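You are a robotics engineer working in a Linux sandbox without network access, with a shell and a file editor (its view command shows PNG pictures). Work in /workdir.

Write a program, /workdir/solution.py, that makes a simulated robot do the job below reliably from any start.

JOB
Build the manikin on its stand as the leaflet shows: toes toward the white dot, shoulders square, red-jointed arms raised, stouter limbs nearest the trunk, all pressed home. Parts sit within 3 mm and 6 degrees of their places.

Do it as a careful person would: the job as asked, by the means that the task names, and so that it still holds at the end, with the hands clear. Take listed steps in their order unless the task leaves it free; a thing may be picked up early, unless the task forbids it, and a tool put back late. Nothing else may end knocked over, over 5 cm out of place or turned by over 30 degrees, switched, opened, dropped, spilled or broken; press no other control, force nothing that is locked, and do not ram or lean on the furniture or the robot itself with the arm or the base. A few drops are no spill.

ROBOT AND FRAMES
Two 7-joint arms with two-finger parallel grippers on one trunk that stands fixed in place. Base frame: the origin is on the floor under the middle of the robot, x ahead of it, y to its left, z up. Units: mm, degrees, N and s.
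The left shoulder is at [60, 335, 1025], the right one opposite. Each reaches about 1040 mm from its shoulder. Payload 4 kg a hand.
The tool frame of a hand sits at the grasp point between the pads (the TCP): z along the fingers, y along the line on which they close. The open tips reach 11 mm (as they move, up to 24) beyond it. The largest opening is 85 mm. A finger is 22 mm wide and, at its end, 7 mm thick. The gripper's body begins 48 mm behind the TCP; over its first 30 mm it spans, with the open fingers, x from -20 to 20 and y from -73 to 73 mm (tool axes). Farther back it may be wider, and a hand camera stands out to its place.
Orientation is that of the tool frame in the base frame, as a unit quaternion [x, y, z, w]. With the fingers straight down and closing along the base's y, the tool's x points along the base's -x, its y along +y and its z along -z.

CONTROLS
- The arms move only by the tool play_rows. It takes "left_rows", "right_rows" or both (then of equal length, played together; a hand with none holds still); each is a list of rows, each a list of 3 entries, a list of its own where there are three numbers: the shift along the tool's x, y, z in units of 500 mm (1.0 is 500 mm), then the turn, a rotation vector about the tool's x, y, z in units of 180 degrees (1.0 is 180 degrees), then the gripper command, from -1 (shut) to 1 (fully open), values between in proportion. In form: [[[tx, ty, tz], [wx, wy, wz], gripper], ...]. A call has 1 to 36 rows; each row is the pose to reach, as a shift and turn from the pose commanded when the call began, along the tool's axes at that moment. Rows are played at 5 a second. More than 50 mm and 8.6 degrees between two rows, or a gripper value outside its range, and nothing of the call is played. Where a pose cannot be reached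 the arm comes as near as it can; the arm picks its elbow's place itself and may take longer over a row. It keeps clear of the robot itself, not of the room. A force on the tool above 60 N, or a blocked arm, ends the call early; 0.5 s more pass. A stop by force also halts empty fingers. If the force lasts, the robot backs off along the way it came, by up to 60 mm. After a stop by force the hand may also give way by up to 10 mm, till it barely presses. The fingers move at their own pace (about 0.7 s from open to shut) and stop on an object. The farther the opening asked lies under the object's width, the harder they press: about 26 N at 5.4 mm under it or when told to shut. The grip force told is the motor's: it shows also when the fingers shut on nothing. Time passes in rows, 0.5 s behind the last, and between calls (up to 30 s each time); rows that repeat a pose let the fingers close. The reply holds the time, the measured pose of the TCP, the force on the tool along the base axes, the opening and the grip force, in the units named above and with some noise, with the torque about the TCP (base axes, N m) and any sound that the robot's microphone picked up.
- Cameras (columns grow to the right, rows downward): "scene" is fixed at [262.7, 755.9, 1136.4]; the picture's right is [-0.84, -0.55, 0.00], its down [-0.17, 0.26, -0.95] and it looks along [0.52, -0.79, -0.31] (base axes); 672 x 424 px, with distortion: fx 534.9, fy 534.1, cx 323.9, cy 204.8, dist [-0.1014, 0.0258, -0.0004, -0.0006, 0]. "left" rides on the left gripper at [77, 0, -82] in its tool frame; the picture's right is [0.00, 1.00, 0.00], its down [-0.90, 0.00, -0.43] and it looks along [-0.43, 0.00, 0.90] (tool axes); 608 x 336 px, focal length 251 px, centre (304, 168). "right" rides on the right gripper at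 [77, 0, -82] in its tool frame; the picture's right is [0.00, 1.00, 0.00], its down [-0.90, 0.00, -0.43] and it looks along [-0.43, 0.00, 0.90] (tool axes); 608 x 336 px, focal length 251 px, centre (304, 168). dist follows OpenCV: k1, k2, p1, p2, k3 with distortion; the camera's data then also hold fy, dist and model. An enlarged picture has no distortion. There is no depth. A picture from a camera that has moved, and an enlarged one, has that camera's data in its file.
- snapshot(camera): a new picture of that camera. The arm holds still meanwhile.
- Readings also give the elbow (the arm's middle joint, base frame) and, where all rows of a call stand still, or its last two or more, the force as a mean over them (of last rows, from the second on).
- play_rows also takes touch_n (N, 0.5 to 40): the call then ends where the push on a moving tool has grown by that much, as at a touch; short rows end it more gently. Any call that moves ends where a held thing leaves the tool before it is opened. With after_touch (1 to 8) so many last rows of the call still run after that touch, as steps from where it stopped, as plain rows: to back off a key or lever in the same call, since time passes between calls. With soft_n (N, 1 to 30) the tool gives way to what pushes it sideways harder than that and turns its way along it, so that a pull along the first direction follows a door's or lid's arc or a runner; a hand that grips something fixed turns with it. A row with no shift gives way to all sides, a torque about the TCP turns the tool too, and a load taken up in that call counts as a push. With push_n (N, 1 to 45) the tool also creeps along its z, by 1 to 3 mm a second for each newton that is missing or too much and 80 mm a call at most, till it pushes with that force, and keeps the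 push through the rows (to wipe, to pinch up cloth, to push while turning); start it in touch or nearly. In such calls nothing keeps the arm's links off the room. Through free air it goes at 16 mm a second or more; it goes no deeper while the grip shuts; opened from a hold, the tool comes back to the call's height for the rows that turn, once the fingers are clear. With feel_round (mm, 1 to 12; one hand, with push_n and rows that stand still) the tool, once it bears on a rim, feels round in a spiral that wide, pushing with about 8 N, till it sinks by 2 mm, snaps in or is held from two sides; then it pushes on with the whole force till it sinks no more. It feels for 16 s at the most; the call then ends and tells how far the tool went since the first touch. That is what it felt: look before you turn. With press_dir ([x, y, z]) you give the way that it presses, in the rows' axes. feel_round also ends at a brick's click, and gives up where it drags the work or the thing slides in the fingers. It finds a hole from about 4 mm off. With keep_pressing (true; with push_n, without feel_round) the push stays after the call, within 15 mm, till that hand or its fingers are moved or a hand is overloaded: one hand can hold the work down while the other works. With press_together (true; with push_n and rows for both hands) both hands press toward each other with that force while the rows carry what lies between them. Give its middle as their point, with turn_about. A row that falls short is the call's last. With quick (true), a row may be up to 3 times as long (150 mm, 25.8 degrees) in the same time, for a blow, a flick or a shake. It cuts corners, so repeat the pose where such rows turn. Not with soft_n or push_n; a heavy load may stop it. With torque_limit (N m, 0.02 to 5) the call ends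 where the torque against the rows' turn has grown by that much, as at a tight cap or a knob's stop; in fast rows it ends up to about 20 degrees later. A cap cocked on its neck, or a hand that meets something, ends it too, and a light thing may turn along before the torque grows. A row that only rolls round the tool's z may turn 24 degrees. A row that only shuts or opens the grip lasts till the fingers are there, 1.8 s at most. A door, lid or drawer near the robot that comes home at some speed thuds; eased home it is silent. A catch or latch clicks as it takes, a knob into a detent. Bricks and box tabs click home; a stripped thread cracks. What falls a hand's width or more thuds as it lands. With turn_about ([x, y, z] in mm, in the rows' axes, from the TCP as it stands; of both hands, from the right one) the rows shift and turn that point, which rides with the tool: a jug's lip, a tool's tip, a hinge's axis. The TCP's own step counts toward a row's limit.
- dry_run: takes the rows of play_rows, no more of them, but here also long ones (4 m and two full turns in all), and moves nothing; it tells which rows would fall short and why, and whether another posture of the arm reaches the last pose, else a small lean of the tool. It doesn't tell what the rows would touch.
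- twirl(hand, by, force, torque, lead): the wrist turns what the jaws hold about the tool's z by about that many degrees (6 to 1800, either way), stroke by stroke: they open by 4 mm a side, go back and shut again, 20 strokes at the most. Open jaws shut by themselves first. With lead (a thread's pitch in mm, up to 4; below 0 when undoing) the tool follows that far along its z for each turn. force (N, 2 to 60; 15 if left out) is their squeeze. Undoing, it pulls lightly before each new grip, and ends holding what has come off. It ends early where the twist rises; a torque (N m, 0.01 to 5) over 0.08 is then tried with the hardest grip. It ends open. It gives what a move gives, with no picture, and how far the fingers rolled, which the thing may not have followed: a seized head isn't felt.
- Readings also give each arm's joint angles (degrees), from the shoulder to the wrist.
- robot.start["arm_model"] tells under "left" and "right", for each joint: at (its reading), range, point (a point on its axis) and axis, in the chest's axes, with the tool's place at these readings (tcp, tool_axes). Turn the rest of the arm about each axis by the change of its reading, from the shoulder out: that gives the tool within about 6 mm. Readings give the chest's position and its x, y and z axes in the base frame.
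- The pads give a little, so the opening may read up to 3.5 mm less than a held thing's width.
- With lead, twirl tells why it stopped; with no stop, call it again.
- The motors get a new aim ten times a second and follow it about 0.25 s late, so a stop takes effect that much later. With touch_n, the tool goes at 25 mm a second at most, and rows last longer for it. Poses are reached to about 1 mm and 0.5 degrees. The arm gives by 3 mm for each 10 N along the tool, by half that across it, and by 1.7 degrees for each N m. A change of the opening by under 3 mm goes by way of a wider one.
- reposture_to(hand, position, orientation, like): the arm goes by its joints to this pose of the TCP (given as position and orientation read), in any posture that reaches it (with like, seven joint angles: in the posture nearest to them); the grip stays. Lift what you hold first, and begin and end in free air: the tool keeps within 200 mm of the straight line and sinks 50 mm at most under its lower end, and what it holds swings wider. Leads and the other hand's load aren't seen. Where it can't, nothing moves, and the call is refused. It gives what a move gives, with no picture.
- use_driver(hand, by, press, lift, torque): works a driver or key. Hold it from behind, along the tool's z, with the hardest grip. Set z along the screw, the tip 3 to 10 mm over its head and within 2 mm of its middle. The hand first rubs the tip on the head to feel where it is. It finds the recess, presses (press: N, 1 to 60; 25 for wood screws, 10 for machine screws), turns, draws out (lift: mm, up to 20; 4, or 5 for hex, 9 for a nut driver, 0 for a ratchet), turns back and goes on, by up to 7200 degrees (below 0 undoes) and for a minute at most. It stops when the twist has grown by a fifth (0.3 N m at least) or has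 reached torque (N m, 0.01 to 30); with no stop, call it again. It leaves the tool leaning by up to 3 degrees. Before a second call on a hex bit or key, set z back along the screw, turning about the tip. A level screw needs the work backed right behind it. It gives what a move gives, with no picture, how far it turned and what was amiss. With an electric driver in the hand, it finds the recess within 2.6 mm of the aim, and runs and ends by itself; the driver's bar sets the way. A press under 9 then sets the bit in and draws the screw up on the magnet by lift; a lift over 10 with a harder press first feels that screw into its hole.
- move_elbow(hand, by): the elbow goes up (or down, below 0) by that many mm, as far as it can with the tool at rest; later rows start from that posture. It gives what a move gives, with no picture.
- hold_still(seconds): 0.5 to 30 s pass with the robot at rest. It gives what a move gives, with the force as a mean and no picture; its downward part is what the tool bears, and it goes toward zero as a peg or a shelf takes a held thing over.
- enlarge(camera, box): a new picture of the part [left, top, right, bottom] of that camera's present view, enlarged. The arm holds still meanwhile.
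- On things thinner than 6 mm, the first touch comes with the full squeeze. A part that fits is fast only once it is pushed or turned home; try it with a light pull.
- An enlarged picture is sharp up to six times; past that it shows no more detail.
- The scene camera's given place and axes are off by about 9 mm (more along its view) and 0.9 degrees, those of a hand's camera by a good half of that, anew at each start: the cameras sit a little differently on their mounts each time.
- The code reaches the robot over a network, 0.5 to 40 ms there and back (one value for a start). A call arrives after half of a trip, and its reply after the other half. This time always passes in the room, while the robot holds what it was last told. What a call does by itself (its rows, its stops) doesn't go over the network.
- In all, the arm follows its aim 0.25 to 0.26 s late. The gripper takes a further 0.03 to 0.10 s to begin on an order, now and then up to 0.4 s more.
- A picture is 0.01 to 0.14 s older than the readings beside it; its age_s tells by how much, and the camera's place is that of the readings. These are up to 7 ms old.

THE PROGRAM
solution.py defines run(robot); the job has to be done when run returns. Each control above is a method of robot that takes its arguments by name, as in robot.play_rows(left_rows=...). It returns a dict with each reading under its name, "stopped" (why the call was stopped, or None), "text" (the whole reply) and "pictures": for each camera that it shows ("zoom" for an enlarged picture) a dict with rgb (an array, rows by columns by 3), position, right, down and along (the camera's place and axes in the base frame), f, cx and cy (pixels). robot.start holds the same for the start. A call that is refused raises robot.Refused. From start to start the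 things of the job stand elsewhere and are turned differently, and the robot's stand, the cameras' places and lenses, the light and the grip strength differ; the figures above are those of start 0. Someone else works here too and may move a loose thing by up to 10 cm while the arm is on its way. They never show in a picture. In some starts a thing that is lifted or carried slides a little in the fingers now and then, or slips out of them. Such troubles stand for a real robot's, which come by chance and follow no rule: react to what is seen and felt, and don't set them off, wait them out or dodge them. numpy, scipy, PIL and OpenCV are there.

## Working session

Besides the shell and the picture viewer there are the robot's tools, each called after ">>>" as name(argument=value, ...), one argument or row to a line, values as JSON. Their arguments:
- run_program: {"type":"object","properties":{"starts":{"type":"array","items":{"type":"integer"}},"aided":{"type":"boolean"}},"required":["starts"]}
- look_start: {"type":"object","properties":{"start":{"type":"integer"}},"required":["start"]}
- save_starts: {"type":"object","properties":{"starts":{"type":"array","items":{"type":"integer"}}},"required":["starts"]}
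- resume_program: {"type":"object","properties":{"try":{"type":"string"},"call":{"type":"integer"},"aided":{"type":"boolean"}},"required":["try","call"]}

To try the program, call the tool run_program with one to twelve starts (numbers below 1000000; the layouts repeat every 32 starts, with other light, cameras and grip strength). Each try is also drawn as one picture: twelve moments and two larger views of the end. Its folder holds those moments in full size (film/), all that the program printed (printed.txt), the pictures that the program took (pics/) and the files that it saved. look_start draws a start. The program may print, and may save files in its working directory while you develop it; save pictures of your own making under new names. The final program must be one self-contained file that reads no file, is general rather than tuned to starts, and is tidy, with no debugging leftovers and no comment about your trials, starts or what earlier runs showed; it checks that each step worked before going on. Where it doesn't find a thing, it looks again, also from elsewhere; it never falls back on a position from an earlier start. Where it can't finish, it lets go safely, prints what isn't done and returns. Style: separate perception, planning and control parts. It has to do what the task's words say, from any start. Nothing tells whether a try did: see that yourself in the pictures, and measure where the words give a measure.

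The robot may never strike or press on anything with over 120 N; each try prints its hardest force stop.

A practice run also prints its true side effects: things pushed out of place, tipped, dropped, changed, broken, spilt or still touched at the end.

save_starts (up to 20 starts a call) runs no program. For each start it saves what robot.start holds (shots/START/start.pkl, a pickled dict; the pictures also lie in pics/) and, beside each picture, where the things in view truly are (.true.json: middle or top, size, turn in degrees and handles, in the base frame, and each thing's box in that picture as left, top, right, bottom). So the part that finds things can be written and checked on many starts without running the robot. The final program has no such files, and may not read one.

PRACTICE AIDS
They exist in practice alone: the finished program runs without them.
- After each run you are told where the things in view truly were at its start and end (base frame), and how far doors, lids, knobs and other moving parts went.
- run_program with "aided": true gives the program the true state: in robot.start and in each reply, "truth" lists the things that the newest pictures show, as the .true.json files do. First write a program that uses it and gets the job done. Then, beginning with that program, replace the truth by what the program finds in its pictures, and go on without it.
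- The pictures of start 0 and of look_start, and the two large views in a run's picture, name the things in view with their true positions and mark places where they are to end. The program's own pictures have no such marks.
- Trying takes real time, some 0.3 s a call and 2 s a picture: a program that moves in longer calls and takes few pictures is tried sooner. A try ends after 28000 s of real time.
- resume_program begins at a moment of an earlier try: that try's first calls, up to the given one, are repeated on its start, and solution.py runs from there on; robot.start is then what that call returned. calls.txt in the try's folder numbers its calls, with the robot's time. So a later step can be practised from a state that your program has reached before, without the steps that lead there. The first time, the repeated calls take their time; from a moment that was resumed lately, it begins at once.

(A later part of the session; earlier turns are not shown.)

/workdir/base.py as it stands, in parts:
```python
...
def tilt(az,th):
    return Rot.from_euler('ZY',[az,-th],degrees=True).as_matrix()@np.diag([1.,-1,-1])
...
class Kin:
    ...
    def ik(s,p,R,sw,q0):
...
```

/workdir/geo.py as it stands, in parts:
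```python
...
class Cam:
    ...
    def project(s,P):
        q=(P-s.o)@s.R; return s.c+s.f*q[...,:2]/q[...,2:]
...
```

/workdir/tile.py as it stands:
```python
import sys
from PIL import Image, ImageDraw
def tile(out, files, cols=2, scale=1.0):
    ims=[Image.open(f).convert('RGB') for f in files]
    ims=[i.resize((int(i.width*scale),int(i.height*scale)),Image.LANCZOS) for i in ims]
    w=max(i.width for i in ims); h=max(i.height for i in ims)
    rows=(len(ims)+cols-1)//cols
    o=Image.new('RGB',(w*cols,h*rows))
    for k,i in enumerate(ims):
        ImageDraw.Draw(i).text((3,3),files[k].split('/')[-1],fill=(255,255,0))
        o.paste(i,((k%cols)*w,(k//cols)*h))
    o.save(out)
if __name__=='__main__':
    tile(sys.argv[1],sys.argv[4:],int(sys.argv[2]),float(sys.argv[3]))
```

View /workdir/v/a.png

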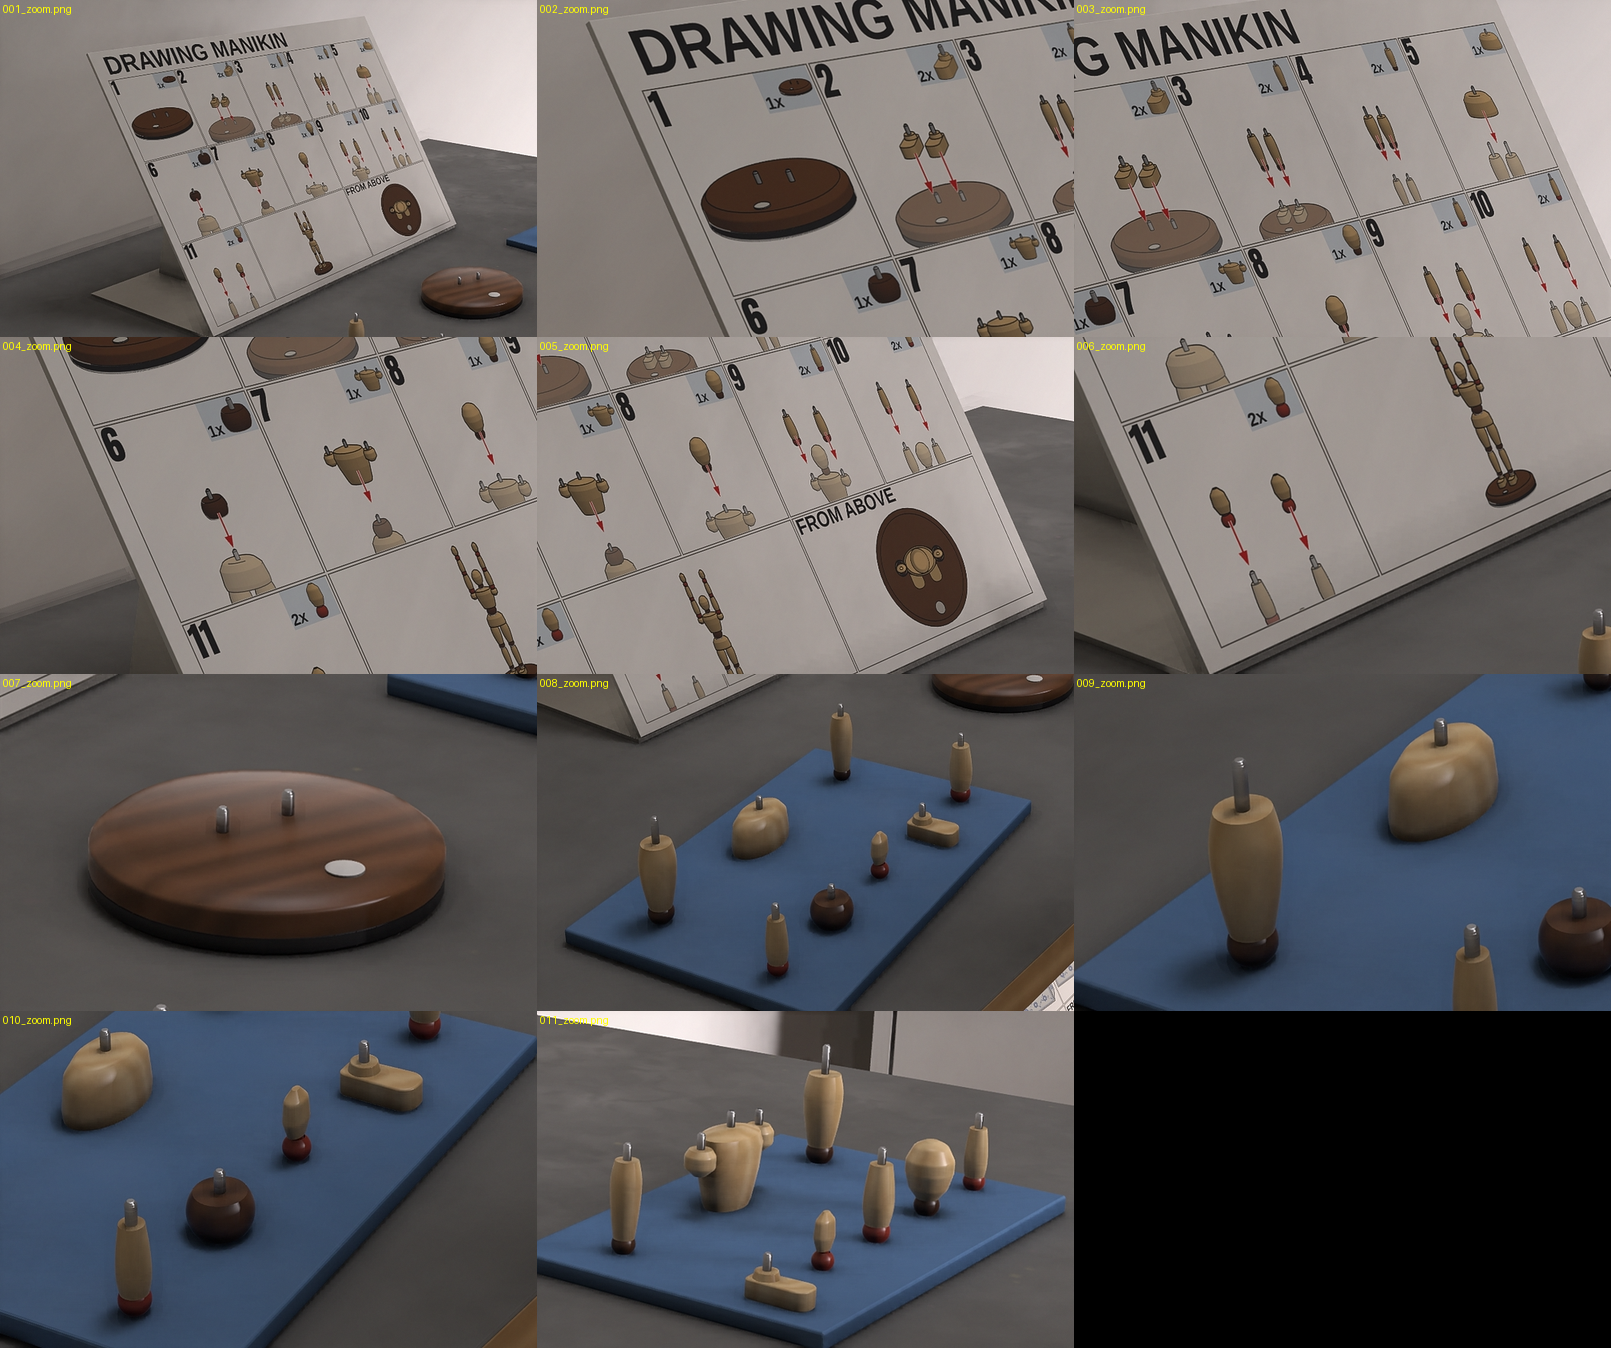

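```bash
cd /workdir; python -c "
import pickle,numpy as np
np.set_printoptions(precision=3,suppress=True,linewidth=170)
s=pickle.load(open('shots/0/start.pkl','rb'))
print(s.keys())
for k,v in s['arm_model']['left'].items(): print(k,v)
print(s['arm_model'].keys(), {k:v for k,v in s['arm_model'].items() if k not in ('left','right')})
for i in range(20):
    s=pickle.load(open(f'shots/{i}/start.pkl','rb'))
    import json
    t=json.load(open(f'shots/{i}/pics/000_scene.true.json'))
    t=t if isinstance(t,list) else t['things'] if 'things' in t else t
    if i==0: print(t[:2] if isinstance(t,list) else t.keys())
    print(i,s['chest position'],s['chest axes'][0],[(x['centre'],x.get('turn')) for x in t if 'stand' in x['name']], s['pictures']['scene']['position'])
"; grep -v '^\[' runs/008_start3/printed.txt | cut -c1-150 | head -5;  grep '^\[' runs/008_start3/printed.txt | head -20
```

```text
dict_keys(['stopped', 'text', 'time_s', 'left_position', 'left_orientation', 'left_contact_force', 'left_ft_torque', 'left_gripper_width', 'left_grip_force', 'left_joint angles', 'left_elbow', 'right_position', 'right_orientation', 'right_contact_force', 'right_ft_torque', 'right_gripper_width', 'right_grip_force', 'right_joint angles', 'right_elbow', 'chest position', 'chest axes', 'pictures', 'arm_model'])
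at [4.76, 32.85, -32.33, 74.55, 17.28, 77.39, 143.39]
range [[-175.0, 175.0], [-126.0, 126.0], [-175.0, 175.0], [2.0, 145.0], [-175.0, 175.0], [-117.0, 117.0], [-175.0, 175.0]]
point [[60.0, 330.0, -128.4], [60.4, 335.4, 0.0], [174.7, 332.2, 176.7], [285.1, 317.6, 355.3], [445.1, 191.1, 311.7], [527.9, 129.3, 288.6], [527.8, 129.1, 121.2]]
axis [[0.0, 0.0, -1.0], [0.0829, 0.9966, 0.0], [0.5406, -0.045, 0.8401], [0.5178, 0.8048, -0.2901], [0.7831, -0.5824, -0.218], [0.5967, 0.8024, -0.0001], [0.0002, -0.0003, -1.0]]
slides [False, False, False, False, False, False, False]
tcp [527.9, 129.1, -20.9]
tool_axes [[-1.0, 0.0005, -0.0002], [0.0005, 1.0, -0.0003], [0.0002, -0.0003, -1.0]]
dict_keys(['left', 'right']) {}
[{'name': 'manikin stand', 'centre': [765.0, -31.0, 753.0], 'size': [110.0, 110.0, 26.0], 'yaw': -111.0, 'tilt': 0, 'foot_top_z': [740.0, 766.0], 'box': [311, 230, 369, 261]}, {'name': 'manikin hip block', 'centre': [745.0, 263.0, 764.0], 'size': [41.0, 26.0, 30.0], 'yaw': -82.0, 'tilt': 0, 'foot_top_z': [749.0, 779.0], 'box': [229, 294, 253, 321]}]
0 [0.0, -0.2, 1024.7] [1.0, -0.0004, 0.0] [([765.0, -31.0, 753.0], None)] [ 262.7  755.9 1136.4]
1 [-0.1, -0.4, 1024.7] [1.0, -0.0004, 0.0] [([755.0, -56.0, 753.0], None)] [ 249.2 -772.7 1209.2]
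2 [0.1, 0.0, 1024.6] [1.0, -0.0004, 0.0] [([736.0, -30.0, 753.0], None)] [  29.6 -606.6 1062.2]
3 [0.1, 0.0, 1025.0] [1.0, -0.0004, 0.0] [([738.0, -55.0, 753.0], None)] [ 214.8  652.7 1185. ]
4 [0.2, -0.0, 1024.7] [1.0, -0.0004, 0.0] [([749.0, -56.0, 753.0], None)] [  29.5 -662.6 1078.5]
5 [-0.1, -0.0, 1024.9] [1.0, -0.0004, 0.0] [([752.0, -4.0, 753.0], None)] [ 691.2 -874.8 1055.7]
6 [-0.0, 0.0, 1024.7] [1.0, -0.0004, 0.0] [([753.0, 32.0, 753.0], None)] [ 163.9  731.2 1181.1]
7 [-0.0, -0.0, 1024.8] [1.0, -0.0004, 0.0] [([752.0, 17.0, 753.0], None)] [ 231.2 -743.9 1131.4]
8 [0.2, -0.0, 1024.9] [1.0, -0.0004, 0.0] [([743.0, -2.0, 753.0], None)] [ 324.9 -821.5 1072.5]
9 [-0.1, -0.1, 1024.8] [1.0, -0.0004, 0.0] [([764.0, 11.0, 753.0], None)] [  76.4 -957.2 1154.5]
10 [-0.1, 0.0, 1024.7] [1.0, -0.0004, 0.0] [([743.0, -10.0, 753.0], None)] [  77.4 -588.1 1229.3]
11 [0.0, 0.0, 1024.8] [1.0, -0.0004, 0.0] [([743.0, 11.0, 753.0], None)] [ 261.8  736.1 1125.2]
12 [-0.1, -0.0, 1024.8] [1.0, -0.0004, 0.0] [([735.0, -44.0, 753.0], None)] [ 217.1 -699.  1279.9]
13 [0.1, 0.1, 1024.9] [1.0, -0.0004, 0.0] [([774.0, 20.0, 753.0], None)] [ 263.7 -793.4 1096.2]
14 [0.0, -0.1, 1024.8] [1.0, -0.0004, 0.0] [([731.0, -47.0, 753.0], None)] [ 114.6 -712.8 1167.7]
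15 [0.1, 0.1, 1024.8] [1.0, -0.0004, 0.0] [([744.0, -53.0, 753.0], None)] [ 109.8  727.1 1214.4]
16 [-0.2, 0.0, 1024.6] [1.0, -0.0004, 0.0] [([754.0, 17.0, 753.0], None)] [  167.1 -1132.4  1142.3]
17 [0.2, 0.2, 1024.8] [1.0, -0.0004, 0.0] [([748.0, -10.0, 753.0], None)] [  94.1  571.7 1109.4]
18 [-0.1, -0.0, 1025.0] [1.0, -0.0004, 0.0] [([756.0, -4.0, 753.0], None)] [ 182.9  666.6 1223.3]
19 [0.1, -0.0, 1025.0] [1.0, -0.0004, 0.0] [([760.0, -1.0, 753.0], None)] [ 219.4  770.8 1121.6]
repost t 12.6 left [600.  270.2 950.3] [ -0.33  39.99 179.76] F [-0.3  1.2  0.5] T [0.01, 0.0, 0.04] w 85.2 gf 0.0 stop None []
repost t 26.1 right [ 600.2 -270.1  950.3] [   0.38   39.98 -179.62] F [-0.3 -0.2  0. ] T [-0.01, -0.04, -0.01] w 85.3 gf 0.1 stop None []
 t 32.9 left [665.1 -19.2 934.9] [  0.09  39.97 154.21] F [ 0.6  0.1 -0.3] T [0.0, 0.0, -0.01] w 85.2 gf 0.1 stop None []
 t 35.9 left [644.1  -9.  832.1] [  0.38  64.71 154.24] F [ 0.6 -0.2  0.7] T [0.01, -0.01, -0.01] w 85.2 gf 0.1 stop None []
 t 39.0 left [693.2   9.8 846. ] [ -0.39  50.17 124.71] F [0.5 0.5 0.2] T [-0.01, -0.03, -0.01] w 85.2 gf 0.0 stop None []
[-37.13  38.56 -69.96 117.84  95.24  44.04 -90.44] [-36.1  37.  -67.8 117.8  94.7  42.3 -90.5]
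[-37.06  38.56 -69.95 117.8   95.23  44.05 -90.4 ] [-36.2  37.  -67.8 117.8  94.6  42.1 -90.2]
[ -4.3  59.9 -73.8  89.2  96.2  54.9 -67.1]
[  -5.3   77.5  -61.3  114.4  162.2   68.9 -115.7]
[-10.2  59.3 -43.   91.9 125.6  -1.5 -73.9]
[  6.4  56.  -45.4 102.8 130.5  40.  -68.5]
[  -8.5   72.8  -72.2  103.3  131.3   56.7 -135.2]
[ 17.4  72.  -62.5  61.5  96.4  70.3 -86.6]
[-19.9  54.4 -72.5  99.2  92.4  44.6 -62.4]
[-27.3  92.6 -76.  123.2 167.   68.8 -91.3]
[-21.1  56.5 -38.8  95.  123.1 -12.3 -66.2]
[ -25.9   81.8  -83.6  112.3  134.2   61.  -121.8]
[-15.2  60.2 -58.5 112.6 137.2  42.5 -60. ]
[  2.3  68.5 -64.9  78.8  99.7  67.4 -89.9]
```

```bash
cd /workdir; cat > reach.py <<'E'
from base import *
s=pickle.load(open('shots/0/start.pkl','rb')); K=Kin(s,'left')
for P in ([755,-10,790],[755,-10,900],[755,-10,1010],[750,260,775],[690,-205,775],[760,-314,775]):
  print(P)
  for th in (30,45,55,65):
    o=[]
    q0=np.array([-20,55,-55,95,90,40,-70.])
    for az in (-85,-70,-55,-30,0,15,35,50):
        R=tilt(az,th); W=np.array(P)-309.5*R[:,2]; d=np.linalg.norm(W-[60,335,1025])
        if d>730: o.append(f'{az}:-{d:.0f}'.ljust(20)); continue
        q,e=K.ik(np.array(P,float),R,45,q0)
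        o.append(f'{az}:{d:.0f} {q[4]:.0f},{q[5]:.0f},{q[6]:.0f}{"!" if e>1 else ""}'.ljust(20))
    print(' ',th,''.join(o))
E
python reach.py
```

```text
[755, -10, 790]
  30 -85:708 16,65,66    -70:673 25,49,44    -55:645 39,40,17    -30:622 67,39,-34   0:642 79,55,-72     15:669 78,65,-82    35:716 74,78,-89    50:-755             
  45 -85:688 -1,54,81    -70:636 6,31,64     -55:593 37,15,21    -30:558 114,28,-78  0:588 109,55,-101   15:629 102,66,-105  35:698 92,80,-104   50:-755             
  55 -85:682 166,-52,-87 -70:620 161,-26,-90 -55:569 -63,3,124   -30:526 150,32,-111 0:563 126,61,-117   15:612 115,71,-117  35:694 103,83,-111  50:-760             
  65 -85:682 152,-54,-74 -70:613 133,-28,-60 -55:556 175,5,-95!  -30:507 173,43,-129 0:549 140,70,-128   15:604 126,78,-126  35:695 112,87,-116  50:-768             
[755, -10, 900]
  30 -85:722 15,77,64    -70:687 23,61,43    -55:660 34,51,19    -30:638 57,49,-25   0:657 71,63,-63     15:683 72,73,-74    35:729 71,87,-79    50:-768             
  45 -85:694 0,62,74     -70:643 8,40,56     -55:600 31,25,22    -30:566 90,31,-58   0:595 98,58,-90     15:636 94,70,-95    35:704 89,85,-96    50:-761             
  55 -85:681 168,-57,-95 -70:620 170,-31,-105-55:569 16,10,40    -30:526 127,29,-92  0:563 115,61,-106   15:612 108,74,-108  35:693 100,88,-104  50:-759             
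  65 -85:674 155,-56,-83 -70:605 144,-29,-77 -55:546 175,1,-109! -30:496 158,37,-119 0:539 131,69,-119   15:595 120,80,-117  35:687 110,91,-110  50:-761             
[755, -10, 1010]
  30 -85:-752            -70:718 20,77,44    -55:692 30,66,22    -30:671 48,62,-16   0:689 63,74,-51     15:714 67,83,-61    35:-758             50:-796             
  45 -85:717 -0,76,68    -70:668 8,53,51     -55:627 26,38,23    -30:594 69,38,-39   0:622 86,63,-76     15:661 87,76,-83    35:727 86,92,-81    50:-782             
  55 -85:698 170,-67,-104-70:639 -5,41,64    -55:589 18,22,32    -30:548 98,29,-66   0:583 104,63,-92    15:631 100,77,-96   35:710 97,92,-92    50:-775             
  65 -85:684 158,-62,-93 -70:616 155,-34,-96 -55:559 154,-9,-102 -30:510 136,30,-101 0:552 120,67,-106   15:606 113,80,-106  35:697 108,94,-100  50:-769             
[750, 260, 775]
  30 -85:681 175,-67,-87!-70:641 175,-51,-99!-55:604 28,39,45    -30:556 61,29,-12   0:541 90,41,-70     15:553 91,50,-86    35:587 87,62,-100   50:622 82,71,-108   
  45 -85:687 175,-69,-81 -70:630 175,-46,-90 -55:575 175,-25,-101-30:503 120,12,-65  0:478 130,44,-107   15:497 121,56,-115  35:550 108,70,-121  50:601 98,78,-123   
  55 -85:695 169,-74,-75 -70:629 164,-47,-78 -55:565 153,-24,-75 -30:479 175,17,-112 0:449 151,54,-124   15:472 137,66,-128  35:535 119,78,-131  50:596 107,85,-130  
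  65 -85:706 160,-80,-69 -70:635 152,-52,-65 -55:564 130,-29,-49 -30:467 175,24,-90! 0:433 167,67,-134   15:460 149,78,-137  35:531 128,87,-138  50:598 115,92,-135  
[690, -205, 775]
  30 -85:728 19,63,53    -70:699 31,48,28    -55:681 47,42,-1    -30:678 68,48,-43   0:720 72,66,-67     15:-753             35:-806             50:-846             
  45 -85:691 3,42,67     -70:649 23,22,36    -55:621 76,17,-29   -30:617 107,38,-82  0:679 98,62,-94     15:730 89,73,-88    35:-804             50:-861             
  55 -85:676 -15,35,85   -70:626 -16,10,77   -55:592 147,12,-97  -30:587 134,41,-107 0:662 113,66,-108   15:721 102,75,-100  35:-808             50:-873             
  65 -85:670 143,-35,-73 -70:613 95,-15,-31  -55:575 175,22,-108!-30:569 155,50,-124 0:654 126,71,-118   15:720 114,77,-107  35:-816             50:-887             
[760, -314, 775]
  30 -85:-846            -70:-820            -55:-804            -30:-805            0:-848              15:-882             35:-934             50:-975             
  45 -85:-806            -70:-767            -55:-743            -30:-743            0:-809              15:-859             35:-934             50:-990             
  55 -85:-789            -70:-742            -55:712 33,17,15    -30:713 98,31,-66   0:-791              15:-850             35:-937             50:-1002            
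  65 -85:-779            -70:726 153,-28,-98 -55:693 175,1,-123  -30:694 134,32,-100 0:-782              15:-848             35:-944             50:-1015            
```

```bash
cd /workdir; python tile.py v/a.png 3 0.85 runs/006_start0/pics/0{06,09,12,14,20,21,23,26,28,30,32,38}_zoom.png
python - <<'E'
import pickle,numpy as np,cv2,json
from geo import *
T=[]
for s in (1,3,4,8,9,13,16,18):
    log=pickle.load(open(f'runs/008_start{s}/log.pkl','rb'))
    X,Y=np.meshgrid(np.arange(1050,550,-1.5),np.arange(600,-600,-1.5),indexing='ij')
    o=np.zeros(X.shape+(3,),np.uint8)
    for l in log:
        if l['tag']=='wideB':
            c=Cam(l['pic']); uv=c.project(np.dstack([X,Y,X*0+740])).astype(np.float32)
            im=cv2.remap(c.rgb,uv[...,0],uv[...,1],1); m=(Y>0)==(l['hand']=='left'); o[m]=im[m]
    for x in (600,700,800,850,900): cv2.line(o,(0,int((1050-x)/1.5)),(800,int((1050-x)/1.5)),(255,255,0),1)
    T.append(o)
cv2.imwrite('v/b.png',np.vstack([np.hstack(T[i:i+2]) for i in range(0,8,2)])[...,::-1])
print({t['name']:t['size'] for t in json.load(open('shots/0/pics/000_scene.true.json'))})
E
```

```text
Traceback (most recent call last):
  File "<stdin>", line 15, in <module>
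TypeError: string indices must be integers, not 'str'
```

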